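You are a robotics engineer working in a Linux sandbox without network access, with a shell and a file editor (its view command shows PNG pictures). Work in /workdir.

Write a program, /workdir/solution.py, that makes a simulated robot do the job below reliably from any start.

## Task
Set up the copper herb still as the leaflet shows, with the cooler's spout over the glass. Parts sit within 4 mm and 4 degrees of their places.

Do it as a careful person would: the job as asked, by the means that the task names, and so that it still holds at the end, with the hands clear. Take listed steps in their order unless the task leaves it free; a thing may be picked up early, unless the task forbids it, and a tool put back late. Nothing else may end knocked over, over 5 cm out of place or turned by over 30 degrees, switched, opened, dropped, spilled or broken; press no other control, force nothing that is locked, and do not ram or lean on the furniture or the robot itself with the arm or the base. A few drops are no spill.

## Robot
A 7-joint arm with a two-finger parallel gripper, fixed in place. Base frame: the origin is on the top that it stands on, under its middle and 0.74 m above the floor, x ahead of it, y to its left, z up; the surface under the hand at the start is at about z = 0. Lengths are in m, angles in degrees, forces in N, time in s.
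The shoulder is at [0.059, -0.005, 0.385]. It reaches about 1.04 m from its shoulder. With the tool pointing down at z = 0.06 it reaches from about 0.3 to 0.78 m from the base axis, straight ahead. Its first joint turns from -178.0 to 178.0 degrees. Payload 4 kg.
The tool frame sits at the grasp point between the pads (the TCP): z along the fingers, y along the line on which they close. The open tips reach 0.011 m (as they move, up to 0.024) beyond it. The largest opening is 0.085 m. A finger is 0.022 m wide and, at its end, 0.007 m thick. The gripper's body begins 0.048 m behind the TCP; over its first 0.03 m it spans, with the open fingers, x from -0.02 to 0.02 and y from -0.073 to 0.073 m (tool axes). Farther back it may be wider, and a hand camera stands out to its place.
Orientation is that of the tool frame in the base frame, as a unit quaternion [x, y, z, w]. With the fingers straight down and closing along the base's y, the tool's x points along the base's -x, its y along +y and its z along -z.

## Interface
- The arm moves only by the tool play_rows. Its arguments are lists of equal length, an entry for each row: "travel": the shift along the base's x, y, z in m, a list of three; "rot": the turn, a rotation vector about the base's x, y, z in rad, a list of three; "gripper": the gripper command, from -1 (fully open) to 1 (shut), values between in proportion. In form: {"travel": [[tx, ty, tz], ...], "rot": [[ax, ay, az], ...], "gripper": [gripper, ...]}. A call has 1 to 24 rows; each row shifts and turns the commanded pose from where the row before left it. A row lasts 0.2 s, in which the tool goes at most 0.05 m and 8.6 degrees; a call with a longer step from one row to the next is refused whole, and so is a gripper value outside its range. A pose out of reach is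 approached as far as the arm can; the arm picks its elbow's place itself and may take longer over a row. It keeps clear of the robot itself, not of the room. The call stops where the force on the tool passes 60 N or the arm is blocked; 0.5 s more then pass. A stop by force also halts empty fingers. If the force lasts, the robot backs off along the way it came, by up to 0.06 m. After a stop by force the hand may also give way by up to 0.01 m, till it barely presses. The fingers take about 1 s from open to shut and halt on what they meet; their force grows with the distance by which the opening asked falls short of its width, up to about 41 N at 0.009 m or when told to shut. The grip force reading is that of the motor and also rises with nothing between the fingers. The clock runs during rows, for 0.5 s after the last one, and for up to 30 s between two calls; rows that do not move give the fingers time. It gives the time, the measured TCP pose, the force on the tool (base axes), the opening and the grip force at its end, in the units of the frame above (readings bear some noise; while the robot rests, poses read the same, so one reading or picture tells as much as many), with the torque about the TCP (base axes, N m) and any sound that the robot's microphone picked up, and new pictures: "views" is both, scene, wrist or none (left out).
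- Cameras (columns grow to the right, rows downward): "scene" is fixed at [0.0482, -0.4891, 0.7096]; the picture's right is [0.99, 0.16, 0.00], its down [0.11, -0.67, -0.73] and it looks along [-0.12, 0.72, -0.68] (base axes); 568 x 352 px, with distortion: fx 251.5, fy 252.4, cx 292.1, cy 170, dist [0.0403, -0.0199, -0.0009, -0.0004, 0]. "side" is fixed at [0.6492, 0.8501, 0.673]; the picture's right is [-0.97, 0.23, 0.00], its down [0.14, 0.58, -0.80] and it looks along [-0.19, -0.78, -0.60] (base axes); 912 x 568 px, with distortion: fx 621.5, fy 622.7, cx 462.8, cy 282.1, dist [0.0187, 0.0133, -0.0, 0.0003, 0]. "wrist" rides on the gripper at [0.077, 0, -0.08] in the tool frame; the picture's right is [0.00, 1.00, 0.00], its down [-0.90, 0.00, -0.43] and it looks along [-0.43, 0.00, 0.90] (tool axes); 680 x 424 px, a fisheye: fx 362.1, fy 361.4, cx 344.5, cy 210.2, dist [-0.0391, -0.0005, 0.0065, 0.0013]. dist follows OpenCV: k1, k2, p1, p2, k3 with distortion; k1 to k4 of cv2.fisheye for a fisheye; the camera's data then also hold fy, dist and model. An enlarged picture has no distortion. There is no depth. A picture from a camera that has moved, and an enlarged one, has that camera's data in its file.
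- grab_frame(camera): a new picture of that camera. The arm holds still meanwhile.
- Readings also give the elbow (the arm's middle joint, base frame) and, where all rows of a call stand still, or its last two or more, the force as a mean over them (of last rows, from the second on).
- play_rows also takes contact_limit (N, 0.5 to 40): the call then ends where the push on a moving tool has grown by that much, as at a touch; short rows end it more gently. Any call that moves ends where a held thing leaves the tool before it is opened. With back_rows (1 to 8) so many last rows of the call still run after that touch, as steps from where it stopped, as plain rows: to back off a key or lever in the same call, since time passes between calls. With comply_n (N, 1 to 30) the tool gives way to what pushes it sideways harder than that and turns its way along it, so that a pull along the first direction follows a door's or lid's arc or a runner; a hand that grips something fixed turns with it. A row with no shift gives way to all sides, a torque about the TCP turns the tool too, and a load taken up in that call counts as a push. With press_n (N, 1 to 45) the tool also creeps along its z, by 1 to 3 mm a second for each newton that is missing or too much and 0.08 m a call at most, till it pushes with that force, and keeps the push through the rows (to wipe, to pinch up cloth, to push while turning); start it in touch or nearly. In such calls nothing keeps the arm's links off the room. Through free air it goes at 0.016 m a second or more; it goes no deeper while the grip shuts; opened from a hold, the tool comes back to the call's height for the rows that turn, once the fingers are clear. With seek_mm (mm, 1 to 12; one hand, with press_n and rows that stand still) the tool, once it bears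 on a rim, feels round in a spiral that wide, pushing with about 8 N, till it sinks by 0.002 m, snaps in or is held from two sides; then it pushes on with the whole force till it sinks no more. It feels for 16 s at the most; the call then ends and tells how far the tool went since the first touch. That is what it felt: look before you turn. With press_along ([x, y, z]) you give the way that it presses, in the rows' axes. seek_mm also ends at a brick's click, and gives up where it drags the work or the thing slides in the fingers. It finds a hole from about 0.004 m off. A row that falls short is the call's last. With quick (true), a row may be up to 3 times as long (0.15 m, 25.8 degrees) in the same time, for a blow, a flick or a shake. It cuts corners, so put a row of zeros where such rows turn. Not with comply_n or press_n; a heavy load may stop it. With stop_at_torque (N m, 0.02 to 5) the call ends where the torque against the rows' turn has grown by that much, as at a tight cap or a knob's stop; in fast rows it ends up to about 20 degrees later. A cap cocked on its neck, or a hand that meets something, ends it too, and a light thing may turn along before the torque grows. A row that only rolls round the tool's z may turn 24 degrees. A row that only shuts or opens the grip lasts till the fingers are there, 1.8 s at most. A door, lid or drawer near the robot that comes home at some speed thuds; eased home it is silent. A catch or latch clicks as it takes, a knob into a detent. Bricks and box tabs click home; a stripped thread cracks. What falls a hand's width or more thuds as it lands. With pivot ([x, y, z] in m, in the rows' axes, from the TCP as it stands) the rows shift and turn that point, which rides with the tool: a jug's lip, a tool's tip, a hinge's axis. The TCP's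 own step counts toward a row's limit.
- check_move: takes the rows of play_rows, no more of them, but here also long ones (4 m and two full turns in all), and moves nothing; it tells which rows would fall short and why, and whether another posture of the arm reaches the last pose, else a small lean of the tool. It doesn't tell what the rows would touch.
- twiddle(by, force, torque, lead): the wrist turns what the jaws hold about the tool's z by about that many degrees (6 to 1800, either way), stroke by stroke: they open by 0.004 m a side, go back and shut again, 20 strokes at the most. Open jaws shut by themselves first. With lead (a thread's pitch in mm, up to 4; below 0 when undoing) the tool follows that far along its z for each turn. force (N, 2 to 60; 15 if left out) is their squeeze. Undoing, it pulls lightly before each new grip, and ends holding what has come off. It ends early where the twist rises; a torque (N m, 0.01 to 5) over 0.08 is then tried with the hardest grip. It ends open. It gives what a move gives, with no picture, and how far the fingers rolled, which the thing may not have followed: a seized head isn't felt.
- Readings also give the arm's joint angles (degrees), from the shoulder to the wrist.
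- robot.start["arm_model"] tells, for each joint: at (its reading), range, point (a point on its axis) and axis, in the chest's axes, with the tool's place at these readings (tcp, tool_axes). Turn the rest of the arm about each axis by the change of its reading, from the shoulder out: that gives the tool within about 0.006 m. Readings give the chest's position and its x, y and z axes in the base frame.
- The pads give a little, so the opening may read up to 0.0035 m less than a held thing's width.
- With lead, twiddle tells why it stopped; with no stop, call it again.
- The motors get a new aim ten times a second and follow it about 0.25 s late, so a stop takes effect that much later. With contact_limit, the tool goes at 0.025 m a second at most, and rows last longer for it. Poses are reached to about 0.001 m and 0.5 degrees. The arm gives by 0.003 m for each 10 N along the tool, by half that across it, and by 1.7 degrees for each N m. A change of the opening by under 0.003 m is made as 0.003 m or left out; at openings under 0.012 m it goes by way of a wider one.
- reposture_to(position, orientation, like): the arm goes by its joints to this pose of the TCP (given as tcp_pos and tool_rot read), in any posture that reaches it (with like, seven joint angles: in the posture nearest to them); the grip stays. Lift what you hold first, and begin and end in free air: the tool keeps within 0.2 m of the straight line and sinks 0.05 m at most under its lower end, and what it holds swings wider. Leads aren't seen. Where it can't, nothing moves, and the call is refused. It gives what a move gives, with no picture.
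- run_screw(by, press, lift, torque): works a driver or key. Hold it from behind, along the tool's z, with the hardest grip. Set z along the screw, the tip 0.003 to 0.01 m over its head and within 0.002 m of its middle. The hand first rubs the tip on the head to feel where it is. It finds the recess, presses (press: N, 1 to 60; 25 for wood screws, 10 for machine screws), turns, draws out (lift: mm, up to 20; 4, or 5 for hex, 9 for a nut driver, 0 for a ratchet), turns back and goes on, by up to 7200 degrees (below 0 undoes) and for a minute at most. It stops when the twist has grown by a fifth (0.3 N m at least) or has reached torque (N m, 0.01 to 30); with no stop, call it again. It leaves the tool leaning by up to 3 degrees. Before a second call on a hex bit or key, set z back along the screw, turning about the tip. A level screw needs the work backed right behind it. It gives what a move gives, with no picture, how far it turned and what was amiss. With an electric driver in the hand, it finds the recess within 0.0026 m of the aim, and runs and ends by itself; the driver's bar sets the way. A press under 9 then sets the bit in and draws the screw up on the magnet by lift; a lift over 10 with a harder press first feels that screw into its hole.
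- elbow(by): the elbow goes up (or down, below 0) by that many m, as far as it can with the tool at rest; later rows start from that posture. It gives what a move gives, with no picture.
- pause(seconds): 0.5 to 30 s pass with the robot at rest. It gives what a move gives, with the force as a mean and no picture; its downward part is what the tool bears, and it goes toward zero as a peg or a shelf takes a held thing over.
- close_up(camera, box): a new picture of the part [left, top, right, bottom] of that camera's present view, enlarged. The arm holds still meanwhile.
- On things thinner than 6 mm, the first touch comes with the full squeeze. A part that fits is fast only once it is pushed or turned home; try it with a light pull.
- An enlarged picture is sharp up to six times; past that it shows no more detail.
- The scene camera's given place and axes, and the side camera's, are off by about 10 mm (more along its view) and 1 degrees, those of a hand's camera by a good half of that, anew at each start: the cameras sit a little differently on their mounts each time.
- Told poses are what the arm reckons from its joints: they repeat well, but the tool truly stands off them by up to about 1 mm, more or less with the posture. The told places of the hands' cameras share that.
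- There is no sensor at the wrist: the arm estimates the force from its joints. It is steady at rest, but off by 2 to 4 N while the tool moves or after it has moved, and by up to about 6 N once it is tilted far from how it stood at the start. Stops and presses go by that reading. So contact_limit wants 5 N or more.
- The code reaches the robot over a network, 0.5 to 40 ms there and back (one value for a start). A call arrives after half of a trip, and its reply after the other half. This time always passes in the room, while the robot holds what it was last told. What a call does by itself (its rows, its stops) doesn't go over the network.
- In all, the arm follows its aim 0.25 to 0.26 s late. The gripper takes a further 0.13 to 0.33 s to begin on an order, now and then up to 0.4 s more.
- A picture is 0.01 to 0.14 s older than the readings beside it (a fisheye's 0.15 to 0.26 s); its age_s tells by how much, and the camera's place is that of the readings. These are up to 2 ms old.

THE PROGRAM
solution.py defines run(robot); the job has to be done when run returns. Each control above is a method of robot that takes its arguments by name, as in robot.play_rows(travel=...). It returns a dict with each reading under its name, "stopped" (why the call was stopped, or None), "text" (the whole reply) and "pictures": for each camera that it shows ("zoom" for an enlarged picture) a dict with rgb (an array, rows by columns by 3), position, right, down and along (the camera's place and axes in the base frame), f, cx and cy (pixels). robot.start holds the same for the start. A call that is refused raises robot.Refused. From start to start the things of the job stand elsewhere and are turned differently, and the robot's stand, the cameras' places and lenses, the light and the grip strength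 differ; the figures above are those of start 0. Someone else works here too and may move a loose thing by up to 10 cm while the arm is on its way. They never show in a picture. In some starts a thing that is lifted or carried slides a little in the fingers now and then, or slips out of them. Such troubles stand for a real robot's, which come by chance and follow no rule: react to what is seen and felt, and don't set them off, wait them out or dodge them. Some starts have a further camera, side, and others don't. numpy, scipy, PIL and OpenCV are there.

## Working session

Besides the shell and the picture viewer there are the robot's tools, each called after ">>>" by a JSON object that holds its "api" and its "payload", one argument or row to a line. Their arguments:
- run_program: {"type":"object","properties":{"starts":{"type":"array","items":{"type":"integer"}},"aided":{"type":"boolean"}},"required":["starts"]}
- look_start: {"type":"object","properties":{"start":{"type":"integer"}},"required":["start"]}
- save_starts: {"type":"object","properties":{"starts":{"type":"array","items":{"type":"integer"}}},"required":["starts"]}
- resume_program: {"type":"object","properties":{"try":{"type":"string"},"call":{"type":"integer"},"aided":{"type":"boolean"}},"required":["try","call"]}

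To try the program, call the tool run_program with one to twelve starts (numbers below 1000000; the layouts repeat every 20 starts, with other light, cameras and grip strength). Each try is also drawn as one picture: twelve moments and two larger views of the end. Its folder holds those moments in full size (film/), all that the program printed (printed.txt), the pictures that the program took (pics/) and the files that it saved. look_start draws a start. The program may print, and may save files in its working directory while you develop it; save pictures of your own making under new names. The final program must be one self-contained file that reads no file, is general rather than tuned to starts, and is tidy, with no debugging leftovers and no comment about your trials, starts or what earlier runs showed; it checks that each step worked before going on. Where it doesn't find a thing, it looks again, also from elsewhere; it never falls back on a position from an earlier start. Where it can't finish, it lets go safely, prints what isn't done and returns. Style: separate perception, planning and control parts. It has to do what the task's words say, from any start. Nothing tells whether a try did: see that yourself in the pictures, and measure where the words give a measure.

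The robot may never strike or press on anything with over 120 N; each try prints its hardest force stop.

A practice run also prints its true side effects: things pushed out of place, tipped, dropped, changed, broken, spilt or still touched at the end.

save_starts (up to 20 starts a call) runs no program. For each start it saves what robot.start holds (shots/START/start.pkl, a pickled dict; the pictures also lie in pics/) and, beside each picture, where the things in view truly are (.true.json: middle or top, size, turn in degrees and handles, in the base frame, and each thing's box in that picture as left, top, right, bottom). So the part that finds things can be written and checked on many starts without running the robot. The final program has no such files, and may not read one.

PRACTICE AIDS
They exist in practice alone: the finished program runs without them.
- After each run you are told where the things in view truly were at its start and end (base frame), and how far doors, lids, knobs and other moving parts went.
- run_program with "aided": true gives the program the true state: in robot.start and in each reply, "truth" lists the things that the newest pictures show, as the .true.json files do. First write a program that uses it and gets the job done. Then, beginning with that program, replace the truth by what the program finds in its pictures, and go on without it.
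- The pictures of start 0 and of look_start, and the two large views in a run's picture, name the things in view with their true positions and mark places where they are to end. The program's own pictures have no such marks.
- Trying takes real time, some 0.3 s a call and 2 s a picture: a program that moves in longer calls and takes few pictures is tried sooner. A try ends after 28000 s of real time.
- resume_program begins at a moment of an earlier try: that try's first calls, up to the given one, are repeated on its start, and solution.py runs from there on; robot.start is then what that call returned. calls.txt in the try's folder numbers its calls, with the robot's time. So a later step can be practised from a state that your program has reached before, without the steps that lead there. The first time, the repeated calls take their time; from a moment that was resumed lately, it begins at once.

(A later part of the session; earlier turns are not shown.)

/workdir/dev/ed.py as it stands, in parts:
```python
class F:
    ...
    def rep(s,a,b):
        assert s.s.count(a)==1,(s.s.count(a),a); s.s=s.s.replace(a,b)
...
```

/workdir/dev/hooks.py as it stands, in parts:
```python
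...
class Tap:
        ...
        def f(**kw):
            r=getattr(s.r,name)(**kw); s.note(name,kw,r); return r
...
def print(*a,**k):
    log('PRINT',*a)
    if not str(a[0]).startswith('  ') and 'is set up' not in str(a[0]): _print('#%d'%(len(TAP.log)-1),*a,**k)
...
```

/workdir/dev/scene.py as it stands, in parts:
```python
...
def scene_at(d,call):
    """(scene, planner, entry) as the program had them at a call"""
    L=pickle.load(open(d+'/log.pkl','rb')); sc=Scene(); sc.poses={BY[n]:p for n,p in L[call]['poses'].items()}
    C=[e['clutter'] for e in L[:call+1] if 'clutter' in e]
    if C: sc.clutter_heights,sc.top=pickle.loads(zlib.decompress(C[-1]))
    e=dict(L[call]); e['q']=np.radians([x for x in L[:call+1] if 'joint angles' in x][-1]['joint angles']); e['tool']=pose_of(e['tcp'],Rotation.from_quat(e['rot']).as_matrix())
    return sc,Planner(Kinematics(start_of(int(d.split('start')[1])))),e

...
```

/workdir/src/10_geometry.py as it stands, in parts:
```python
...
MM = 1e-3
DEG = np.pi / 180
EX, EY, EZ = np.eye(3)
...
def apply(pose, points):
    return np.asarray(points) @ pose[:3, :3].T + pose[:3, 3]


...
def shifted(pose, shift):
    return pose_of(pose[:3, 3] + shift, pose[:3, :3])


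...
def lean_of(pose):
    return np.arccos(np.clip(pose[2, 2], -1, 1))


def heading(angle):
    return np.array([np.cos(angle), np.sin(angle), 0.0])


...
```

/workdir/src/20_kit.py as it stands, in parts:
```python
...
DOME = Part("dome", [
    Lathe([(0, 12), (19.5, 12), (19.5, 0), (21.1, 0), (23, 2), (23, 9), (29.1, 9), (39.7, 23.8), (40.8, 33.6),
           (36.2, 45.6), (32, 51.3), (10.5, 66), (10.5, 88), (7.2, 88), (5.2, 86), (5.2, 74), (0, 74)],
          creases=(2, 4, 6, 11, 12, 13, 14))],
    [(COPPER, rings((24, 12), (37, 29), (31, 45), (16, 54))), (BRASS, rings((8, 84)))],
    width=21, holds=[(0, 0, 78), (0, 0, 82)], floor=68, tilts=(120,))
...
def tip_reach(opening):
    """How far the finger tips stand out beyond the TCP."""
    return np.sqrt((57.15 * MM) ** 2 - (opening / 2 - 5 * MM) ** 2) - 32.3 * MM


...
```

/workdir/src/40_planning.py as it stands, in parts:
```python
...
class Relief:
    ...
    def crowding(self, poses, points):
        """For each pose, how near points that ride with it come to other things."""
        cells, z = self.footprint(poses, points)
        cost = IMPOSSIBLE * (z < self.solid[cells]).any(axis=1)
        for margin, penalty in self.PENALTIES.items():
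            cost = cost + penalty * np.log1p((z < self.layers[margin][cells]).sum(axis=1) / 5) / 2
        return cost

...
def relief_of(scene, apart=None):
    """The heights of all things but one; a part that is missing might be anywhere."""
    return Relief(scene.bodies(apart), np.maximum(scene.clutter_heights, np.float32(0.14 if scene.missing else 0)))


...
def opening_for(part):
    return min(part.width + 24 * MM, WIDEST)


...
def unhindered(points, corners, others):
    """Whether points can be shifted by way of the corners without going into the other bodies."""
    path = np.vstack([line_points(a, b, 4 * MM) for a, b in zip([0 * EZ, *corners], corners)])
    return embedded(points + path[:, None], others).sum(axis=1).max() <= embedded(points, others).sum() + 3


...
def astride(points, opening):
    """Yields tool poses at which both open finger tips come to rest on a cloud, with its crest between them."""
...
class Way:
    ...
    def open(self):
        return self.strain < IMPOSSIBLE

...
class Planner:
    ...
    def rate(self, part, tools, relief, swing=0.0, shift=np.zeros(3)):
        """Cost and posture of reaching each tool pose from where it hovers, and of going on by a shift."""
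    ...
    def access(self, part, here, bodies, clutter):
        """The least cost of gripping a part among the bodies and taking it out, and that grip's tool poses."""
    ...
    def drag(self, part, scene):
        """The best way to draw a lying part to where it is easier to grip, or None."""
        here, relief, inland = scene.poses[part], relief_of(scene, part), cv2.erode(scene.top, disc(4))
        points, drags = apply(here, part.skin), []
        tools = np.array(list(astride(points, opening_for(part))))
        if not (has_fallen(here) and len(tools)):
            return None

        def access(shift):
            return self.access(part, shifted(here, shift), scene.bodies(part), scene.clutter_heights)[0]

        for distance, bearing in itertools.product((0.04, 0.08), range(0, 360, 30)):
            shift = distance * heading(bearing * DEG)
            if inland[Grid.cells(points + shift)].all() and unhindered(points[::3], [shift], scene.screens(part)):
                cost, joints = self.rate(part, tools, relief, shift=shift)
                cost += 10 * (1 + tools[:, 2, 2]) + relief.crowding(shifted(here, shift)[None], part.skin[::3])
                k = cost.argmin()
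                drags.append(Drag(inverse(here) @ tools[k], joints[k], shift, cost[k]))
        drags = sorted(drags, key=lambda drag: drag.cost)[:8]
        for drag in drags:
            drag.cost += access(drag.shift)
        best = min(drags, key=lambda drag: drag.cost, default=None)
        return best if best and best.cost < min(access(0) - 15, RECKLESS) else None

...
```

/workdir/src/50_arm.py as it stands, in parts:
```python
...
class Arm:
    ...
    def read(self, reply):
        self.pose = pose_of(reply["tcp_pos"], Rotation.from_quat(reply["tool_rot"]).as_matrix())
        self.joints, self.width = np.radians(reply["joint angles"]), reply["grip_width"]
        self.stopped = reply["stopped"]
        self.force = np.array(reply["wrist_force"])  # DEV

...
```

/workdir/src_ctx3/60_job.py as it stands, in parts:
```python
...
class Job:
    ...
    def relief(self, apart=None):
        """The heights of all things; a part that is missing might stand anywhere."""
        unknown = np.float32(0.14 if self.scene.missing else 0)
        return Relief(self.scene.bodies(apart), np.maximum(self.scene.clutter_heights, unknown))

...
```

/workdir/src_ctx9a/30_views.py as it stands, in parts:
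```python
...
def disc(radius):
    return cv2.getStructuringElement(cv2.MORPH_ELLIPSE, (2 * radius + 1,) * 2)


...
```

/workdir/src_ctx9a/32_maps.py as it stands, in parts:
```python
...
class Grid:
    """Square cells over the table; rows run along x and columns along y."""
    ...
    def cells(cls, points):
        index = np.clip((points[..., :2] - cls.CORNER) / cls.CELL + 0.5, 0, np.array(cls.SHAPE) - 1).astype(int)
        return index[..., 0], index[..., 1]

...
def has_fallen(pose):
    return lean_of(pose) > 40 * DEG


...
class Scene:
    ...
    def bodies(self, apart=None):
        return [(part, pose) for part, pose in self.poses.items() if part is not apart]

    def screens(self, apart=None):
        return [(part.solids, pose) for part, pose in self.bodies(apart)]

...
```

```bash
cd /workdir && cat /tmp/t.py; echo ------; cat dev/t_against.py; echo -----; cat dev/maps.py
```

```text
import sys; A=sys.argv[1:]; __name__='x'
exec(open('/workdir/dev/t_against.py').read())
if A[0]=='dome':
    sc,P,e=scene_at('/workdir/runs/035_start133',573); t0=time.time(); g=P.drag(DOME,sc)
    print('133:',g and (g.cost,g.shift,(sc.poses[DOME]@g.grip)[:3,2:].T),time.time()-t0)
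part=BY[A[0]]; out=[]
for sc,P in cases(1,30,part,float(A[1])):
    b=sc.bodies(part); a=P.access(part,sc.poses[part],b,sc.clutter_heights)[0]
    if a>60:
        g=P.drag(part,sc); s='%.0f'%g.cost if g else 'NONE'
        if not g and P.access(part,sc.poses[part],[x for x in b if x[0] not in SEATS],sc.clutter_heights)[0]<60: s='clear'
        out.append(s)
print(A[0],' '.join(out))
------
"""fallen parts that have rolled against something: cost of access. args: seed n part:tilt ..."""
exec(open('/workdir/dev/scene.py').read())
RUNS='013_start0 013_start7 013_start12 013_start13 014_start2 014_start3 014_start4 014_start5 014_start6 014_start19'.split()
def cases(seed,count,part,tilt):
  rng=np.random.default_rng(seed)
  for n in range(count):
    sc,P=scene_of('runs/'+RUNS[n%10]); src=sc.poses[part][:3,3]
    for p in SEATS:
        if p is part: break
        sc.poses[p]=sc.seat(p)
    rel=Relief(sc.bodies(part),sc.clutter_heights); oth=sc.screens(part)
    def free(pose):
        pts=apply(pose,part.skin[::2]); return not embedded(pts,oth).any() and (sc.clutter_heights[Grid.cells(pts)]<=pts[:,2]+.001).all() and sc.top[Grid.cells(pts)].all()
    while True:
        u=rng.uniform(); spot=(u*src+(1-u)*sc.seat(part)[:3,3]+rng.normal(0,.05,3))*(1,1,0)
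        pose=shifted(upright(0,0,0,rng.uniform(0,6.28))@laid(part,tilted(part,tilt*(rng.choice([-1,1]) if part is PIPE else 1)),400)[0],spot)
        if part is COOLER: pose=pose@upright(0,0,0,rng.choice([-20,200])*DEG); pose=shifted(pose,(.029-pose[2,3])*EZ)
        if not free(pose): continue
        h=heading(rng.uniform(0,6.28))*2*MM
        for k in range(50):
            if not free(shifted(pose,h)): break
            pose=shifted(pose,h)
        else: continue
        if embedded(apply(shifted(pose,h),part.skin[::2]),oth).any(): break
    sc.poses[part]=pose; yield sc,P
if __name__=='__main__':
  for name in sys.argv[3:]:
    part=BY[name.split(':')[0]]; out=[]; t0=time.time()
    for sc,P in cases(int(sys.argv[1]),int(sys.argv[2]),part,float(name.split(':')[1])):
        b=sc.bodies(part); a=P.access(part,sc.poses[part],b,sc.clutter_heights)[0]
        f=a if a<RISKY else P.access(part,sc.poses[part],[x for x in b if x[0] not in SEATS],sc.clutter_heights)[0]
        out.append((a,f))
    a,f=np.array(out).T; print('%-18s'%name,'easy %d risky %d none %d | after clearing: risky %d none %d'%((a<30).sum(),((a>=30)&(a<150)).sum(),(a>=150).sum(),((f>=30)&(f<150)).sum(),(f>=150).sum()),'%.0fs'%(time.time()-t0),flush=True)
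-----
"""helpers: the views that went into the clutter map of a run, and the true other things"""
exec(open('/workdir/dev/scene.py').read())
def survey_of(d):
    L=pickle.load(open(d+'/log.pkl','rb')); E,m=read_run(d)
    k=min(e['call'] for e in L if e['tag'].split()[0] in('hover','tight')); k0=max(e['call'] for e in L[:k] if e['tag'].split()[0] in('base','near','survey'))+1
    m.pose=L[k0]['cal']; V=[view_of(e) for e in E if e['cam']=='wrist' and e['call']<k0]
    bodies=[(BY[n],p) for n,p in L[k0]['poses'].items()]; later=[]
    for e in E:
        if e['cam']=='wrist' and e['tag'].startswith('tight'): later.append((e,[(BY[n],p) for n,p in e['poses'].items()]))
    T={}
    for x in L:
        for t in x.get('truth') or []:
            if t['name'] not in NAMES and t['name']!='lid': T.setdefault(t['name'],t)
    return V,bodies,later,T
def box(t,grow=0): return np.int32(Grid.cells(apply(upright(*t['centre'],t['yaw']*DEG),np.array([(1,1,0),(1,-1,0),(-1,-1,0),(-1,1,0)])*(np.array(t['size'])/2+grow)))[::-1]).T.copy()
def draw(h,bodies,T,top=.3):
    im=cv2.applyColorMap((h/top*255).clip(0,255).astype(np.uint8),cv2.COLORMAP_JET); im[h<=0]=255; im[Grid.heights(bodies)>0]//=2
    for t in T.values(): cv2.polylines(im,[box(t)],True,(255,0,255))
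    return im[::-1,::-1][20:290,70:390].copy()
def runs_of(*pats): return [d for p in pats for d in sorted(glob.glob(f'/workdir/runs/{p}*')) if os.path.exists(d+'/log.pkl')]
```

```bash
cd /workdir && sed -n 296,428p src/40_planning.py
```

```text
def seat_goals(part, seat, handicap=0.0):
    poses = spun(seat) if part.round else seat[None]
    return Goals(poses, np.full(len(poses), float(handicap)), SEATS[part].depth * MM)


def table_goals(part, rotation, near, scene, relief, handicap=0.0):
    """Poses, tilted by a rotation, on roomy spots of the table that are in easy reach and near a point."""
    empty = (relief.layers[0] < 5 * MM) & (cv2.erode(scene.top, disc(10)) > 0)
    room = ndimage.distance_transform_edt(empty) * Grid.CELL
    reach, far = (np.linalg.norm((Grid.centres() - point)[..., :2], axis=2) for point in (SHOULDER, near))
    cost = 6 * far + 40 * np.maximum(0.12 - room, 0) + 15 * np.maximum(np.abs(reach - 0.47) - 0.06, 0)
    cost += IMPOSSIBLE * (room < part.radius + 10 * MM)
    attitudes, poses, costs = laid(part, rotation, 20), [], []
    for _ in range(4):
        spot = Grid.centres().reshape(-1, 3)[cost.argmin()]
        poses += [shifted(attitude, spot) for attitude in attitudes]
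        costs += [cost.min()] * len(attitudes)
        cost += IMPOSSIBLE * (np.linalg.norm(Grid.centres() - spot, axis=2) < 0.12)
    return Goals(np.array(poses), np.array(costs) + handicap, 0.0)


def upright_goals(part, scene, relief, to_seat):
    """Yields the ways of standing that bring a part nearer to its seat: that itself, or a spot on the table."""
    here = scene.poses[part]
    fallen = has_fallen(here)
    if to_seat:
        yield seat_goals(part, scene.seat(part), 10 * (fallen and part is not PIPE))
    if part is not PIPE:
        yield table_goals(part, np.eye(3), here[:3, 3], scene, relief, 30 * (not fallen))
    elif not alike(PIPE, here, scene.poses[REST], 10 * MM, 10 * DEG):
        yield seat_goals(PIPE, scene.poses[REST], 30 * to_seat)


def unhindered(points, corners, others):
    """Whether points can be shifted by way of the corners without going into the other bodies."""
    path = np.vstack([line_points(a, b, 4 * MM) for a, b in zip([0 * EZ, *corners], corners)])
    return embedded(points + path[:, None], others).sum(axis=1).max() <= embedded(points, others).sum() + 3


def way_out(part, here, others, relief):
    """The shift that brings a part out from under the other bodies; zero if it is free, None if it is caught."""
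    points = apply(here, part.skin[::3])
    shifts = [distance * heading(bearing * DEG) + lift * EZ for distance in (0.025, 0.05, 0.08, 0.12)
              for lift in (15 * MM, 5 * MM) for bearing in range(0, 360, 30)]
    shifts.sort(key=lambda shift: np.hypot(*shift[:2]) + relief.layers[15][Grid.cells(points + shift)].mean())
    for shift in [np.zeros(3), *shifts]:
        if unhindered(points, [shift * EZ, shift, shift + TALLEST * EZ], others):
            return shift
    return np.zeros(3) if lean_of(here) < 10 * DEG else None


def astride(points, opening):
    """Yields tool poses at which both open finger tips come to rest on a cloud, with its crest between them."""
    crest = points[points[:, 2] > points[:, 2].max() - 2 * MM].mean(axis=0)
    for lean in np.radians([0, -15, 15, -30, 30]):
        for tool in spun(pose_of(crest * (1, 1, 0.5), DOWN)) @ pose_of(rotation=turn(lean * EY)):
            x, y, z = apply(inverse(tool), points).T
            depths = [z[(np.abs(x) < 11 * MM) & (side * y > opening / 2)].min(initial=1) for side in (1, -1)]
            if max(depths) < 1 and np.ptp(depths) < 3 * MM:
                yield backed(tool, tip_reach(opening) - np.mean(depths))


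def drawn_out(pose, shift):
    """The poses on the way that first rises and then goes sideways by a shift."""
    return traced([pose, shifted(pose, shift * EZ), shifted(pose, shift)], 0.004, 1)


def gate_of(pose):
    """A pose high up and near the robot, with room to change the arm's posture."""
    radius, bearing, _, twist, *lean = polar_of(pose)
    return polar_pose(np.clip(radius, 0.38, 0.5), bearing, CEILING, twist, *np.multiply(lean, 0.5))


@dataclass
class Way:
    """The tool's poses, one to a row, with the posture at the end and the worst strain."""
    poses: list
    posture: np.ndarray
    strain: float

    @property
    def open(self):
        return self.strain < IMPOSSIBLE

    @property
    def easy(self):
        return self.strain < RISKY


@dataclass
class Plan:
    """How a part is moved: its pose as it is gripped, the grip, the posture over it, its way out and its goal."""
    here: np.ndarray
    grip: np.ndarray
    posture: np.ndarray
    way_out: np.ndarray
    goals: Goals
    goal: np.ndarray
    cost: float

    @property
    def pick(self):
        return self.here @ self.grip

    @property
    def hover(self):
        return backed(self.pick, HOVER)


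@dataclass
class Drag:
    """How a lying part is drawn clear: the tool's pose in its frame, the posture over it, and the shift."""
    grip: np.ndarray
    posture: np.ndarray
    shift: np.ndarray
    cost: float


class Planner:
    def __init__(self, kinematics):
        self.kinematics, self.random = kinematics, np.random.default_rng(0)
        self.mishaps, self.detours, self.setbacks = [], collections.Counter(), 0

    def shunned(self, tools):
        """The cost of tool poses for being like those with which something has gone wrong."""
        cost = np.zeros(tools.shape[:-2])
        for mishap in self.mishaps:
            near = np.linalg.norm(tools[..., :3, 3] - mishap[:3, 3], axis=-1) < 0.05
            cost += 5 * near * np.exp(-2 * np.sum((tools - mishap)[..., :3, :3] ** 2, axis=(-1, -2)))
        return cost

    def passage(self, start, joints, goal, relief):
        """A way for the empty hand, as high as the arm allows."""
```

```bash
cd /workdir && cat src/60_job.py
```

```text
# ======================================================================================
# Control: finding things
# ======================================================================================

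class Scout:
    """Takes the empty hand about, and keeps the scene up to date by what the camera shows."""

    def __init__(self, arm, planner, scene):
        self.arm, self.planner, self.scene = arm, planner, scene

    def travel(self, goal, posture, suits=lambda posture: True):
        """Takes the empty hand to a pose, in about the given posture."""
        arm, planner, relief = self.arm, self.planner, relief_of(self.scene)
        way = planner.passage(arm.pose, arm.joints, goal, relief)
        if not (way.open and planner.kinematics.similar(way.posture, posture) and suits(way.posture)):
            gate = gate_of(goal)
            way = planner.passage(arm.pose, arm.joints, gate, relief)
            arm.follow((way if way.open else planner.passage(arm.pose, arm.joints, gate_of(arm.pose), relief)).poses)
            if arm.pose[2, 3] > SAFE:
                arm.reposture(gate, planner.passage(goal, posture, gate, relief).posture)
            way = planner.passage(arm.pose, arm.joints, goal, relief)
        if not way.open:
            raise Trouble("the arm finds no way to a place")
        low = len(list(itertools.takewhile(lambda pose: pose[2, 3] < min(goal[2, 3] + 0.07, 0.2), way.poses[::-1])))
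        arm.move(way.poses[:len(way.poses) - low])
        arm.move(way.poses[len(way.poses) - low:], contact_limit=15)

    def circle(self, point, distance, count, apart=None, slant=30 * DEG):
        """Yields each time that the camera has come to see a point from another side."""
        eyes, failures = [], 0
        while len(eyes) < count:
            lookout = self.planner.lookout(point, distance, relief_of(self.scene), self.arm.joints, eyes,
                                           self.scene.screens(apart), slant)
            try:
                if not lookout:
                    raise Trouble("there is no place from which to look")
                eyes.append((lookout[0] @ Camera.NOMINAL)[:3, 3])
                self.travel(*lookout)
            except Trouble:
                count, failures = count + 1, failures + 1
                if failures > 2:
                    raise
            else:
                yield

    def look_around(self, spot, count):
        """Pictures of a spot on the table from several sides."""
        return [self.arm.picture() for _ in self.circle(np.r_[spot[:2], 0.03], 0.33, count)]

    def close_ups(self, part, pose, count):
        """Enlarged pictures of a part's place from several sides."""
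        return [self.arm.close_up(apply(pose, part.skin))
                for _ in self.circle(apply(pose, part.centre), 0.3, count, part)]

    def sweep(self, views, variant):
        """Adds pictures of the whole table to the views; the hand stays over what has been seen to be table."""
        shift, twist = (0, 12, -8)[variant % 3] * DEG, (40, -60, 80)[variant % 3] * DEG
        pending = [polar_pose(0.33, bearing * DEG + shift, 0.36, twist * (-1) ** (k + 1), 0, -15 * DEG)
                   for k, bearing in enumerate(range(-90, 91, 30))]
        pending += [polar_pose(0.58, bearing * DEG + shift, 0.34, 0, 0, -35 * DEG) for bearing in range(-75, 76, 25)]
        while True:
            self.scene.top = np.maximum(table_top(views), self.scene.top)
            inner = cv2.erode(self.scene.top, disc(8))
            ready = [k for k, pose in enumerate(pending) if inner[Grid.cells(pose[:3, 3])]]
            if not ready:
                return
            goal = pending.pop(min(ready, key=lambda k: gap_between(self.arm.pose, pending[k])[0]))
            note('survey')  # DEV
            with contextlib.suppress(Trouble):
                self.travel(goal, self.planner.kinematics.postures([goal], relief_of(self.scene))[0][0])
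            views.append(self.arm.picture())

    def find_base(self, views):
        """Finds the base and, by close looks at it from three sides, how the camera sits on the hand."""
        scene, camera = self.scene, self.arm.camera
        evidence = Evidence(BASE, views, scene.bodies(), 14)
        for pose in evidence.likely_poses(standing(BASE), np.minimum(scene.floors(), 0), 3):
            mounting = camera.pose
            scene.poses[BASE] = calibrate(views, camera, pose)
            scene.map_clutter(views)
            note('base')  # DEV
            close_ups = self.close_ups(BASE, scene.poses[BASE], 3)
            scene.poses[BASE] = calibrate(views + close_ups, camera, scene.poses[BASE])
            seen = fit(close_ups, BASE, scene.poses[BASE], sliding(1, 0.3))
            report('base', BASE, seen)  # DEV
            if seen.sure:
                return
            camera.pose = mounting
            del scene.poses[BASE]

    def locate(self, part, views, floors, hints=None):
        """Looks for a part in the views, and has a close look where they leave doubt."""
        scene = self.scene
        for seen in itertools.islice(candidates(part, views, floors, scene.bodies(), hints), 4):
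            report('cand', part, seen)  # DEV
            note('near ' + part.name)  # DEV
            if not on_its_feet(seen.pose):
                seen = tumbled_fit(self.close_ups(part, seen.pose, 3), part, seen.pose, scene.screens(), 2)
            elif seen.edges < 0.22 or part is BASE:
                close_ups = self.close_ups(part, seen.pose, 3 if part is BASE else 2)
                seen = fit(close_ups, part, seen.pose, sliding(3), scene.screens())
            report('found', part, seen)  # DEV
            if seen.sure:
                scene.place(part, seen.pose)
                return

    def survey(self):
        """Finds the whole kit, and maps what else stands on the table."""
        scene, views = self.scene, [self.arm.first_view]
        for variant in range(3):
            self.sweep(views, variant)
            if BASE in scene.missing:
                self.find_base(views)
            if BASE not in scene.missing:
                for part in scene.missing:
                    self.locate(part, views, scene.floors())
            if not scene.missing:
                scene.clutter = Clutter(scene.bodies())
                scene.map_clutter(views)
                return
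        raise Trouble("not found: " + ", ".join(part.name for part in scene.missing))

    def search(self, part):
        """Finds a part again that is no longer where it was: first round that place, then all over the table."""
        scene, last = self.scene, self.scene.lost[part]
        hints = [last, scene.drawn_seat(part)] if part in SEATS else None
        note('search ' + part.name)  # DEV
        views = self.look_around(last[:3, 3], 4)
        near = np.linalg.norm((Grid.centres() - last[:3, 3])[..., :2], axis=2) < 0.3
        self.locate(part, views, np.where(near, scene.floors(), -1), hints)
        for variant in range(2):
            if part in scene.missing:
                self.sweep(views, variant)
                self.locate(part, views, scene.floors(), hints)
        if part in scene.missing:
            raise Trouble(f"the {part.name} is not to be found")

    def confirm(self, part, tolerance):
        """Checks by a close-up that a part is about where it is thought to be, and notes where exactly."""
        pose, others = self.scene.poses[part], self.scene.screens(part)
        views = [self.arm.close_up(apply(pose, part.skin))]
        seen = fit(views, part, pose, freedom((tolerance, tolerance, 0.4), (0, 0, 3)), others)
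        report(tag(), part, seen)  # DEV
        if not borne_out(views, part, seen, others):
            raise Trouble(f"the {part.name} is not where it should be")
        self.scene.poses[part] = seen.pose
        return seen

    def review(self):
        """Checks the still from three sides; what is plainly not in its place counts as lost."""
        scene = self.scene
        parts = [BASE, *filter(scene.in_place, SEATS)]
        points = np.vstack([apply(scene.poses[part], part.skin) for part in parts])
        middle = apply(scene.poses[BASE], (0.08, 0, 0.45 * points[:, 2].max()))
        note('review')  # DEV
        views = [self.arm.close_up(points) for _ in self.circle(middle, 0.36, 3, BASE, 55 * DEG)]
        for part in misplaced(views, parts, scene):
            print(f"The {part.name} seems to be out of place.")
            scene.lose(part)


# ======================================================================================
# Control: moving a part
# ======================================================================================

class Handler:
    """Moves one part, and watches how it lies in the fingers."""
    # Along and across the part (mm), and the turn that keeps one end of the pipe where it is (degrees).
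    NUDGES = [(0, 0, 0), (0, 0, 0)] + [np.multiply(nudge, sign) for nudge in (
        (0, 1.5, 1.3), (1.5, 0, 0), (0, 1.5, -1.3), (3, 1.7, 0), (0, 3.5, 0), (3, -1.7, 0)) for sign in (1, -1)]

    def __init__(self, scout, part):
        self.scout, self.part = scout, part
        self.arm, self.planner, self.scene = scout.arm, scout.planner, scout.scene
        self.relief = relief_of(self.scene, part)
        self.held, self.gripped, self.lifted = None, None, False

    def take(self, plan):
        """Grips the part; it is looked at from above, between the open fingers and in the grip."""
        arm, scout, part = self.arm, self.scout, self.part
        trial = functools.partial(self.planner.trial, part, plan, relief=self.relief)
        self.scene.poses[part] = plan.here
        arm.jaws(opening_for(part))
        scout.travel(plan.hover, plan.posture, lambda posture: trial(posture) < trial(plan.posture) + 5)
        if trial(arm.joints) >= IMPOSSIBLE:
            raise Trouble(f"the arm has come to the {part.name} in a bad posture")
        note('hover ' + part.name)  # DEV
        pick = scout.confirm(part, 3).pose @ plan.grip
        arm.move(traced([arm.pose, backed(pick, HOVER - 0.015), pick], 0.005, 2 * DEG), contact_limit=10)
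        note('open ' + part.name)  # DEV
        scout.confirm(part, 1.5)
        arm.jaws(0)
        if not self.gripping:
            raise Trouble(f"the fingers missed the {part.name}")
        note('shut ' + part.name)  # DEV
        self.gripped = scout.confirm(part, 1.5)
        self.held = inverse(arm.pose) @ self.gripped.pose
        if plan.way_out.any() and not self.bear(drawn_out(arm.pose, plan.way_out), contact_limit=10):
            raise Trouble(f"the {part.name} is caught")

    @property
    def gripping(self):
        return abs(self.arm.width - self.part.width) < min(5 * MM, self.part.width / 2)

    def bear(self, way, **options):
        """Moves the hand with the part in it; False if the robot stopped on the way."""
        arrived, self.lifted = self.arm.follow(way, **options), True
        self.scene.poses[self.part] = self.arm.pose @ self.held
        if "left the tool" in (self.arm.stopped or "") or not self.gripping:
            self.held = None
            raise Trouble(f"the {self.part.name} slipped out of the fingers")
        return arrived

    def check_hold(self):
        """Sees how the part lies in the fingers now, and returns its pose."""
        arm, part = self.arm, self.part
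        view = arm.close_up(apply(arm.pose @ self.held, part.skin))
        seen = in_hand(view, part, arm.pose @ self.held, self.scene.screens(part), self.gripped)
        report(tag(), part, seen, inverse(arm.pose @ self.held) @ seen.pose)  # DEV
        if seen.sure:
            self.held = inverse(arm.pose) @ seen.pose
        self.bear([])
        return self.scene.poses[part]

    def check_bearers(self, goal):
        """Makes sure, as far as the camera sees them, that the base and what is to bear the part haven't moved."""
        scene, view = self.scene, self.arm.picture()
        on_the_still = alike(self.part, goal, scene.drawn_seat(self.part), 10 * MM, 10 * DEG)
        for bearer in (BASE, *SEATS[self.part].bearers) if on_the_still else (BASE,):
            seen = fit([view], bearer, scene.poses[bearer], sliding(1.5, 0.5), scene.screens(bearer))
            report('under', bearer, seen, inverse(scene.poses[bearer]) @ seen.pose)  # DEV
            if seen.points > 80 and not seen.sure:
                scene.lose(bearer)
                raise Trouble(f"the {bearer.name} is not where it was")

    def carry(self, goals, goal):
        """Brings the part over one of the goals, the given one if it can, and returns that goal."""
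        arm, part = self.arm, self.part
        self.bear(straight(arm.pose, shifted(arm.pose, LIFT * EZ), 0.008))
        for _ in range(3):
            delivery = self.planner.delivery(part, self.held, arm.pose, arm.joints, goals, self.relief, goal)
            if not delivery:
                break
            goal, way = delivery
            if not self.bear(way.poses):
                break
            note('above ' + part.name)  # DEV
            if alike(part, self.check_hold(), goals.hovering(goal), 4 * MM, 4 * DEG):
                return goal
        raise Trouble(f"the arm can't bring the {part.name} to its place")

    def lower(self, goal, depth):
        """Lowers the part till it touches; True if it has then come down to the goal."""
        arm, part, slack = self.arm, self.part, 3 * MM if depth else 15 * MM

        def tool_at(height):
            return shifted(goal, height * EZ) @ inverse(self.held)

        def height_over(pose):
            return apply(pose, part.centre)[2] - apply(goal, part.centre)[2]

        self.bear(straight(arm.pose, tool_at(depth + 12 * MM), 0.004))
        self.bear(straight(arm.pose, tool_at(-slack - 3 * MM), 0.0015), contact_limit=6)
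        note('touch ' + part.name)  # DEV
        log('touch', part.name, (arm.pose[:3, 3] - tool_at(0)[:3, 3]) / MM, arm.force, bool(arm.stopped))  # DEV
        if abs(height_over(arm.pose @ self.held)) < slack or abs(height_over(self.check_hold())) < slack:
            return True
        if height_over(arm.pose @ self.held) < 0:
            raise Trouble(f"there is nothing under the {part.name} to bear it")
        return False

    def release(self):
        arm, self.held = self.arm, None
        arm.jaws(max(arm.width, self.part.width + 16 * MM))
        arm.follow(straight(arm.pose, backed(arm.pose, 0.08), 0.005), contact_limit=15)

    def put(self, goals, goal=None):
        """Sets the held part down at one of the goals; where it catches on a rim, it tries a little aside."""
        for attempt, (x, y, yaw) in enumerate(self.NUDGES):
            goal = self.carry(goals, goal)
            if attempt < 2 and not self.scene.missing:
                self.check_bearers(goal)
            if self.lower(goal @ upright(x * MM, y * MM, 0, yaw * DEG * (self.part is PIPE)), goals.depth):
                self.scene.poses[self.part] = goal
                return self.release()
        raise Trouble(f"the {self.part.name} doesn't go down into its place")

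    def drag(self, drag):
        """Draws the lying part over the table under the open finger tips; afterwards it has to be found anew."""
        arm, part = self.arm, self.part
        try:
            arm.jaws(opening_for(part))
            self.scout.travel(backed(self.scene.poses[part] @ drag.grip, HOVER), drag.posture)
            note('hover ' + part.name)  # DEV
            tool = self.scout.confirm(part, 3).pose @ drag.grip
            arm.move(straight(arm.pose, backed(tool, 8 * MM), 0.005), contact_limit=10)
            if arm.follow(straight(arm.pose, backed(tool, -8 * MM), 0.0015), contact_limit=6):
                raise Trouble(f"the fingers missed the {part.name}")
            pressed = backed(arm.pose, -1.5 * MM)
            note('drag ' + part.name)  # DEV
            log('drag', part.name, (arm.pose[:3, 3] - tool[:3, 3]) / MM, drag.shift / MM)  # DEV
            arm.follow([pressed, *straight(pressed, shifted(pressed, drag.shift), 0.004)], contact_limit=20)
            self.scene.poses[part] = arm.pose @ inverse(drag.grip)
        finally:
            self.scene.lose(part)
            self.release()

    def refuges(self, origin):
        """Yields places to set the part down: upright on the table, where it came from, or on its side."""
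        spots = functools.partial(table_goals, self.part, near=self.arm.pose[:3, 3], scene=self.scene,
                                  relief=self.relief)
        if self.part is not PIPE:
            yield spots(np.eye(3))
        yield seat_goals(self.part, origin)
        for sign in (1, -1):
            yield spots(tilted(self.part, sign * self.part.tilts[0]))

    def let_go(self, origin):
        """Frees the hand after a setback; what it still holds is set down first."""
        arm, self.relief = self.arm, relief_of(self.scene, self.part)
        for goals in self.refuges(origin):
            if self.held is None:
                break
            with contextlib.suppress(Trouble):
                return self.put(goals)
        arm.settle(2)
        if arm.asked == 0 and arm.width > 3 * MM and self.lifted:
            arm.follow(straight(arm.pose, shifted(arm.pose, -arm.pose[2, 3] * EZ), 0.003), contact_limit=6)
        self.release()
        arm.settle(3)


# ======================================================================================
# Control: the job
# ======================================================================================

class Job:
    """Sets the parts in their seats in the leaflet's order, and makes good what goes wrong on the way."""
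    STEPS, SETBACKS = 50, 12

    def __init__(self, robot):
        self.arm, self.scene = Arm(robot), Scene()
        self.planner = Planner(self.arm.kinematics)
        self.scout = Scout(self.arm, self.planner, self.scene)
        self.review_due, self.hemmed_in = False, None

    @property
    def undone(self):
        return [part for part in SEATS if not self.scene.in_place(part)]

    def plan(self, part, to_seat):
        """A safe plan for a part, or None; where room seems scarce, the camera first looks round it."""
        scene = self.scene
        plan = self.planner.next_move(part, scene, self.arm.joints, to_seat)
        if not plan or plan.cost > 15:
            note('tight ' + part.name)  # DEV
            log('tight', part.name, plan and round(plan.cost, 1))  # DEV
            scene.map_clutter(self.scout.look_around(scene.poses[part][:3, 3], 3))
            plan = self.planner.next_move(part, scene, self.arm.joints, to_seat)
        plan and log('plan', part.name, 'cost %.1f depth %.0f lean %.0f>%.0f tool %.0f>%.0f' % (plan.cost, plan.goals.depth / MM, lean_of(plan.here) / DEG, lean_of(plan.goal) / DEG, 180 - lean_of(plan.here @ plan.grip) / DEG, 180 - lean_of(plan.goal @ plan.grip) / DEG), plan.way_out / MM if plan.way_out.any() else '')  # DEV
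        return plan if plan and plan.cost < RECKLESS else None

    def move(self, part, plan):
        """Carries out a plan, and checks that the part has got there."""
        scene = self.scene
        handler = Handler(self.scout, part)
        setattr(self, 'handler', handler)  # DEV
        try:
            handler.take(plan)
            handler.put(plan.goals, plan.goal)
        except Trouble:
            handler.let_go(plan.here)
            self.planner.mishaps += [plan.pick, plan.goal @ plan.grip][:1 + handler.lifted]
            self.review_due |= handler.lifted
            scene.lose(part)
            raise
        try:
            note('done ' + part.name)  # DEV
            seated = scene.in_place(part)
            self.scout.confirm(part, 1.5 if seated else 3)
            if seated and not scene.in_place(part):
                raise Trouble(f"the {part.name} sits off its place")
        except Trouble:
            self.review_due = True
            scene.lose(part)
            raise
        self.review_due |= seated and part in (COOLER, PIPE) or not self.undone

    def advance(self):
        """Moves the part whose turn it is; one that is hemmed in is first drawn clear, or given room."""
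        scene, due = self.scene, self.undone[0]
        part, self.hemmed_in = self.hemmed_in or (scene.on_top_of(due) or [due])[0], None
        plan = self.plan(part, to_seat=part is due)
        if not plan or plan.cost > 2 * RISKY:
            if drag := self.planner.drag(part, scene):
                print(f"The {part.name} has to be drawn clear.")
                return Handler(self.scout, part).drag(drag)
            if obstacle := self.planner.obstacle(part, scene):
                print(f"The {obstacle.name} has to make room for the {part.name}.")
                self.hemmed_in, part, plan = part, obstacle, self.plan(obstacle, to_seat=False)
        if not plan:
            raise Trouble(f"the arm finds no safe way to move the {part.name}")
        self.move(part, plan)

    def step(self):
        """Does the next thing that is needed."""
        if self.scene.missing:
            self.scout.search(self.scene.missing[0])
        elif self.review_due:
            self.scout.review()
            self.review_due = False
        else:
            self.advance()

    def run(self):
        self.scout.survey()
        for _ in range(self.STEPS):
            if not (self.undone or self.review_due) or self.planner.setbacks > self.SETBACKS:
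                return
            try:
                self.step()
            except Trouble as trouble:
                print(f"Setback: {trouble}.")
                self.planner.setbacks += 1


def run(robot):
    job = Job(robot)
    try:
        job.run()
    except Trouble as trouble:
        print(f"Giving up: {trouble}.")
    if job.undone:
        print("Not in place:", ", ".join(part.name for part in job.undone))
    else:
        print("The still is set up.")
```

```bash
cd /workdir && cat src/20_kit.py && grep -n "def tip_reach" -A32 src/*.py | head -70
```

```text
# ======================================================================================
# The kit and the hand (shapes in mm; a part's frame lies under its axis, z up)
# ======================================================================================

COPPER, BRASS, GREEN, IRON = range(4)


@dataclass(eq=False)
class Part:
    name: str
    solids: list
    marks: tuple = ()        # (material, points that show it from most sides), the main material first
    width: float = 0.0       # of the stretches that the pads hold
    holds: tuple = ()        # points between the pads; the first is the usual one
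    floor: float = 0.0       # in the usual grips the pads stay above this height
    round: bool = True       # its turn about z doesn't matter
    tilts: tuple = ()        # at which it comes to rest on a table when it has fallen over (degrees)

    def __post_init__(self):
        self.width, self.floor, self.holds = self.width * MM, self.floor * MM, np.array(self.holds) * MM
        self.skin = np.vstack([solid.surface(4 * MM) for solid in self.solids])
        self.centre = (self.skin.min(axis=0) + self.skin.max(axis=0)) / 2
        self.radius = np.linalg.norm(self.skin - self.centre, axis=1).max()


def rings(*circles, x=0):
    return np.vstack([ring_points(r * MM, z * MM, 10 * MM)[0] for r, z in circles]) + x * MM * EX


def along(path):
    path = np.array(path) * MM
    return np.vstack([line_points(a, b, 5 * MM) for a, b in zip(path, path[1:])])


CRADLE_X, GLASS_X = 135, 202
PIPE_SLOPE = 19.5  # of its long stretch (degrees)
PIPE_PATH = [(-67.5, 0, 83), (-67.5, 0, 110.8), (-65.4, 0, 116), (-61.6, 0, 120.1), (-57.3, 0, 122.1), (-51.3, 0, 123),
             (53.9, 0, 84.5), (60.4, 0, 80.5), (65.1, 0, 74.5), (67.5, 0, 67.1), (67.5, 0, 34)]
SPOUT_PATH = [(30, 0, 18.8), (63.7, 0, 14.5), (67, 0, 11.7), (67.2, 0, 4.7)]
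SPIGOT = [(0, 0), (3, 0), (4.3, 1.8), (4.3, 12), (8.8, 12), (8.8, 16), (0, 16)]

BASE = Part("still base", [
    Block((-60, -62, 0), (240, 62, 15)),
    Lathe([(24.9, 15), (39.3, 15), (39.3, 19.6), (37.4, 23), (26.7, 23), (24.9, 19.6)], creases=(0, 1, 3, 4)),
    Lathe([(21.3, 15), (26.1, 15), (26.1, 21), (22.8, 21), (21.3, 19.5)], (GLASS_X, 0, 0), creases=(0, 1, 2, 3)),
    Lathe([(0, 15), (22, 15), (22, 19), (6.8, 27), (6.8, 96.4), (33.6, 96.4), (33.6, 100.4), (0, 100.4)],
          (CRADLE_X, 0, 0)),
    *(Block((30.5, -10, 100.4), (33.5, 10, 116), yaw, (CRADLE_X, 0, 0), edges=False)
      for yaw in (-115, -45, 45, 115, 180))],
    [(IRON, along([(-53, -55, 15), (233, -55, 15), (233, 55, 15), (-53, 55, 15), (-53, -55, 15)])[::3]),
     (BRASS, rings((32, 23)))], round=False)
BURNER = Part("spirit burner", [
    Lathe([(0, 0), (22, 0), (24, 2), (24, 22), (22.1, 24), (9, 25), (9, 31), (8.2, 32), (4, 32.6), (4, 39.7), (0, 40)],
          creases=(1, 2, 3, 4, 5))],
    [(BRASS, rings((20, 8), (20, 20), (13, 22)))],
    width=48, holds=[(0, 0, 16), (0, 0, 11)], floor=11, tilts=(90, 140))
GLASS = Part("glass", [
    Lathe([(0, 0), (19.5, 0), (24, 68), (21.5, 68), (17.8, 8), (0, 8)], creases=(1, 2, 3, 4), clear=True)],
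    [(GREEN, rings((10, 20), (14, 38), (16, 54), (8, 64), (18, 66)))],
    width=48, holds=[(0, 0, 63), (0, 0, 45)], floor=30, tilts=(86, 180))
STAND = Part("pot stand", [
    Lathe([(40.2, 0), (44.5, 0), (44.5, 12), (40.2, 12)], creases=(0, 1, 2, 3)),
    Lathe([(40, 46), (44.6, 46), (44.6, 58), (41, 58), (40, 57)], creases=(0, 1, 2, 3))],
    [(IRON, rings((42.5, 6), (42.5, 52)))], width=6, holds=[(0, 41.7, 52), (0, 41.7, 6)], floor=30, tilts=(90,))
POT = Part("pot", [
    Lathe([(0, 0), (38.5, 0), (47.3, 7.3), (55.3, 26.2), (52.6, 47.2), (49.8, 53.1), (28.1, 72), (28.1, 94), (25.5, 94),
           (25.5, 60), (0, 60)], creases=(6, 7, 8))],
    [(COPPER, rings((42, 12), (51, 28), (47, 47), (24, 70), (24, 90)))],
    width=56, holds=[(0, 0, 84), (0, 0, 89)], floor=73, tilts=(118, 180))
BASKET = Part("herb basket", [
    Lathe([(0, 0), (21.9, 0), (23.8, 1.9), (23.9, 27.8), (28, 27.8), (28, 43), (24.6, 43), (23.6, 41.8), (23.6, 28),
           (0, 28)], creases=(1, 2, 4, 5, 6, 7))],
    [(BRASS, rings((21, 10), (26, 32), (26, 41))), (GREEN, rings((6, 34), (14, 34)))],
    width=56, holds=[(0, 0, 36)], floor=30, tilts=(81, 180))
DOME = Part("dome", [
    Lathe([(0, 12), (19.5, 12), (19.5, 0), (21.1, 0), (23, 2), (23, 9), (29.1, 9), (39.7, 23.8), (40.8, 33.6),
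           (36.2, 45.6), (32, 51.3), (10.5, 66), (10.5, 88), (7.2, 88), (5.2, 86), (5.2, 74), (0, 74)],
          creases=(2, 4, 6, 11, 12, 13, 14))],
    [(COPPER, rings((24, 12), (37, 29), (31, 45), (16, 54))), (BRASS, rings((8, 84)))],
    width=21, holds=[(0, 0, 78), (0, 0, 82)], floor=68, tilts=(120,))
CAN = Part("cooler without its spout", [
    Lathe([(0, 0), (29, 0), (29, 75), (27, 75), (27, 3), (0, 3)], creases=(1, 2, 3)),
    Lathe([(0, 86), (10.5, 86), (10.5, 105), (7.2, 105), (5.2, 103), (5.2, 91), (0, 91)], creases=(1, 2, 3, 4))],
    [(COPPER, rings((25, 6), (25, 38), (25, 70))), (BRASS, rings((8, 101)))], tilts=(90,))
SPOUT = Part("cooler's spout", [Tube(SPOUT_PATH, 2.8)], [(COPPER, along(SPOUT_PATH))], round=False)
COOLER = Part("cooler", CAN.solids + SPOUT.solids, CAN.marks,
              width=58, holds=[(0, 0, 66), (0, 0, 42)], floor=40, round=False, tilts=(90,))
PIPE = Part("pipe", [
    Tube(PIPE_PATH, 5.8), Lathe(SPIGOT, (-67.5, 0, 67), creases=(4, 5)), Lathe(SPIGOT, (67.5, 0, 18), creases=(4, 5))],
    [(COPPER, along(PIPE_PATH))], width=12, round=False, tilts=(-94, 94),
    holds=[(0, 0, 104.2), (-28, 0, 114.5), (28, 0, 94), (-67.5, 0, 99), (67.5, 0, 52)])
REST = Part("pipe rest", [
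    Block((-90, -28, 0), (90, 28, 10)),
    Lathe([(0, 10), (13.5, 10), (13.5, 79), (0, 79)], (-67.5, 0, 0)),
    Lathe([(0, 10), (13.5, 10), (13.5, 30), (0, 30)], (67.5, 0, 0))], round=False)
PEDESTAL = Part("robot's pedestal", [
    Block((-90, -130, 0), (120, 216, 100)),
    Lathe([(0, 100), (50, 100), (50, 440), (0, 440)], (60, 0, 0)),
    Lathe([(0, 100), (35, 100), (35, 900), (0, 900)], (-60, 170, 0))], [(IRON, None)])


@dataclass
class Seat:
    """A part's place along and above the base, and how deep it sits (mm)."""
    x: float
    z: float
    depth: float
    bearers: tuple = ()  # the parts that it rests on
    covers: tuple = ()   # other parts that can't be put in or taken out under it


# In the order of the leaflet's steps.
SEATS = {BURNER: Seat(0, 15, 8), GLASS: Seat(GLASS_X, 15, 6), STAND: Seat(0, 15, 8, covers=(BURNER,)),
         POT: Seat(0, 66, 7, (STAND,)), BASKET: Seat(0, 132, 28, (POT,)), DOME: Seat(0, 166, 9, (BASKET,)),
         COOLER: Seat(CRADLE_X, 100.4, 16, covers=(GLASS,)), PIPE: Seat(CRADLE_X / 2, 175, 12, (DOME, COOLER))}

SHOULDER = np.array([0.06, 0.0, 0.0])
WIDEST = 85 * MM
DOWN = np.diag([1.0, -1.0, -1.0])


def tip_reach(opening):
    """How far the finger tips stand out beyond the TCP."""
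    return np.sqrt((57.15 * MM) ** 2 - (opening / 2 - 5 * MM) ** 2) - 32.3 * MM


def finger_solids(opening):
    half, tip = opening / 2 / MM, tip_reach(opening) / MM
    return [Block((-x, side * (half + near), tip - back), (x, side * (half + far), tip - front))
            for side in (-1, 1)
            for x, near, far, back, front in ((11.5, 0, 7, 38, 0), (10, 7, 14.5, 45, 6), (19, 3, 20, 62, 43),
                                              (12, 20, 31, 62, 45))]


def linkage_solids(opening):
    """The links from the fingers to the palm, as steps, and the palm's face."""
    half, base = opening / 2 / MM, tip_reach(opening) / MM - 50
    return [Block((-20, -42, -60), (20, 42, -49))] + [
        Block((-20, side * inner, z - 10), (20, side * max(62, half + 31), z))
        for side in (-1, 1) for z in (base - 8, base - 18) for inner in [np.interp(z - 10, (-77, base), (8, half + 3))]]


@functools.lru_cache(maxsize=None)
def hand_solids(opening):
    """Fingers, linkage, palm, wrist and the cameras' housings, in the tool frame."""
    span = max(62, opening / 2 / MM + 31)
    return finger_solids(opening) + linkage_solids(opening) + [
        Block((-20, -span, -95), (20, span, -49)),
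        Lathe([(0, -350), (46, -350), (46, -240), (40, -100), (0, -100)]),
        Block((60, -18, -125), (98, 18, -82)),
        Block((30, -47, -166), (79, 47, -134)),
        Block((-56, -18, -121), (-30, 18, -82))]
src/20_kit.py:124:def tip_reach(opening):
src/20_kit.py-125-    """How far the finger tips stand out beyond the TCP."""
src/20_kit.py-126-    return np.sqrt((57.15 * MM) ** 2 - (opening / 2 - 5 * MM) ** 2) - 32.3 * MM
src/20_kit.py-127-
src/20_kit.py-128-
src/20_kit.py-129-def finger_solids(opening):
src/20_kit.py-130-    half, tip = opening / 2 / MM, tip_reach(opening) / MM
src/20_kit.py-131-    return [Block((-x, side * (half + near), tip - back), (x, side * (half + far), tip - front))
src/20_kit.py-132-            for side in (-1, 1)
src/20_kit.py-133-            for x, near, far, back, front in ((11.5, 0, 7, 38, 0), (10, 7, 14.5, 45, 6), (19, 3, 20, 62, 43),
src/20_kit.py-134-                                              (12, 20, 31, 62, 45))]
src/20_kit.py-135-
src/20_kit.py-136-
src/20_kit.py-137-def linkage_solids(opening):
src/20_kit.py-138-    """The links from the fingers to the palm, as steps, and the palm's face."""
src/20_kit.py-139-    half, base = opening / 2 / MM, tip_reach(opening) / MM - 50
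src/20_kit.py-140-    return [Block((-20, -42, -60), (20, 42, -49))] + [
src/20_kit.py-141-        Block((-20, side * inner, z - 10), (20, side * max(62, half + 31), z))
src/20_kit.py-142-        for side in (-1, 1) for z in (base - 8, base - 18) for inner in [np.interp(z - 10, (-77, base), (8, half + 3))]]
src/20_kit.py-143-
src/20_kit.py-144-
src/20_kit.py-145-@functools.lru_cache(maxsize=None)
src/20_kit.py-146-def hand_solids(opening):
src/20_kit.py-147-    """Fingers, linkage, palm, wrist and the cameras' housings, in the tool frame."""
src/20_kit.py-148-    span = max(62, opening / 2 / MM + 31)
src/20_kit.py-149-    return finger_solids(opening) + linkage_solids(opening) + [
src/20_kit.py-150-        Block((-20, -span, -95), (20, span, -49)),
src/20_kit.py-151-        Lathe([(0, -350), (46, -350), (46, -240), (40, -100), (0, -100)]),
src/20_kit.py-152-        Block((60, -18, -125), (98, 18, -82)),
src/20_kit.py-153-        Block((30, -47, -166), (79, 47, -134)),
src/20_kit.py-154-        Block((-56, -18, -121), (-30, 18, -82))]
```

```bash
cd /workdir && cat > /tmp/t2.py <<'EOF'
import sys; A=sys.argv[1:]; __name__='x'
exec(open('/workdir/dev/t_against.py').read())
sc,P,e=scene_at('/workdir/runs/035_start133',573)
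part=DOME; here=sc.poses[part]; relief=relief_of(sc,part)
print(here.round(3), lean_of(here)/DEG, has_fallen(here))
points=apply(here,part.skin); print(len(points), points[:,2].max(), opening_for(part), tip_reach(opening_for(part)))
tools=np.array(list(astride(points,opening_for(part)))); print(len(tools))
inland=cv2.erode(sc.top,disc(4))
for d,b in itertools.product((.04,.08),range(0,360,30)):
    sh=d*heading(b*DEG); ok=inland[Grid.cells(points+sh)].all(); un=unhindered(points[::3],[sh],sc.screens(part))
    if ok and un:
        c,j=P.rate(part,tools,relief,shift=sh)
        print(d,b,'rate %.0f'%c.min(),'crowd %.0f'%relief.crowding(shifted(here,sh)[None],part.skin[::3])[0],'acc %.0f'%P.access(part,shifted(here,sh),sc.bodies(part),sc.clutter_heights)[0])
    else: print(d,b,ok,un)
print('acc0',P.access(part,here,sc.bodies(part),sc.clutter_heights)[0])
EOF
python /tmp/t2.py
```

```text
[[-0.21 -0.9   0.39  0.29]
 [-0.44  0.44  0.78 -0.35]
 [-0.87 -0.01 -0.49  0.05]
 [ 0.    0.    0.    1.  ]] 119.51780949075807 True
2183 0.0754966329725798 0.045 0.022104710274019473
40
0.04 0 True False
0.04 30 True False
0.04 60 True False
0.04 90 True False
0.04 120 True False
0.04 150 rate 51 crowd 1087 acc 1000
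0.04 180 rate 21 crowd 1086 acc 83
0.04 210 rate 48 crowd 1092 acc 97
0.04 240 rate 54 crowd 1093 acc 52
0.04 270 rate 26 crowd 1086 acc 20
0.04 300 rate 2 crowd 1086 acc 12
0.04 330 True False
0.08 0 True False
0.08 30 True False
0.08 60 True False
0.08 90 True False
0.08 120 True False
0.08 150 rate 53 crowd 1085 acc 1000
0.08 180 rate 66 crowd 1108 acc 19
0.08 210 False True
0.08 240 False True
0.08 270 rate 108 crowd 1138 acc 6
0.08 300 rate 9 crowd 1086 acc 4
0.08 330 True False
acc0 1000.0
```

```bash
cd /workdir && PYTHONPATH=dev python - <<'EOF'
from ed import F
with F('src/40_planning.py') as f:
    f.rep("""                cost += 10 * (1 + tools[:, 2, 2]) + relief.crowding(shifted(here, shift)[None], part.skin[::3])
""","""                end = shifted(here, shift + 4 * MM * EZ)
                cost += 10 * (1 + tools[:, 2, 2]) + relief.crowding(end[None], part.skin[::3])
""")
EOF
./mk.sh dev && python /tmp/t.py dome 120 && python /tmp/t.py pot 118
```

```text
2366 solution.py
133: (np.float64(14.902203418390561), array([ 0.04, -0.07,  0.  ]), array([[-0.  ,  0.  , -1.  ],
       [ 0.31, -0.31,  0.09]])) 6.901429891586304
dome 3 4 15 clear NONE 48 5 4 3 2 6 NONE 1 11 1 NONE 13 1
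pot 1 0 0 1 3 1 10 0 1 0 0 4
```

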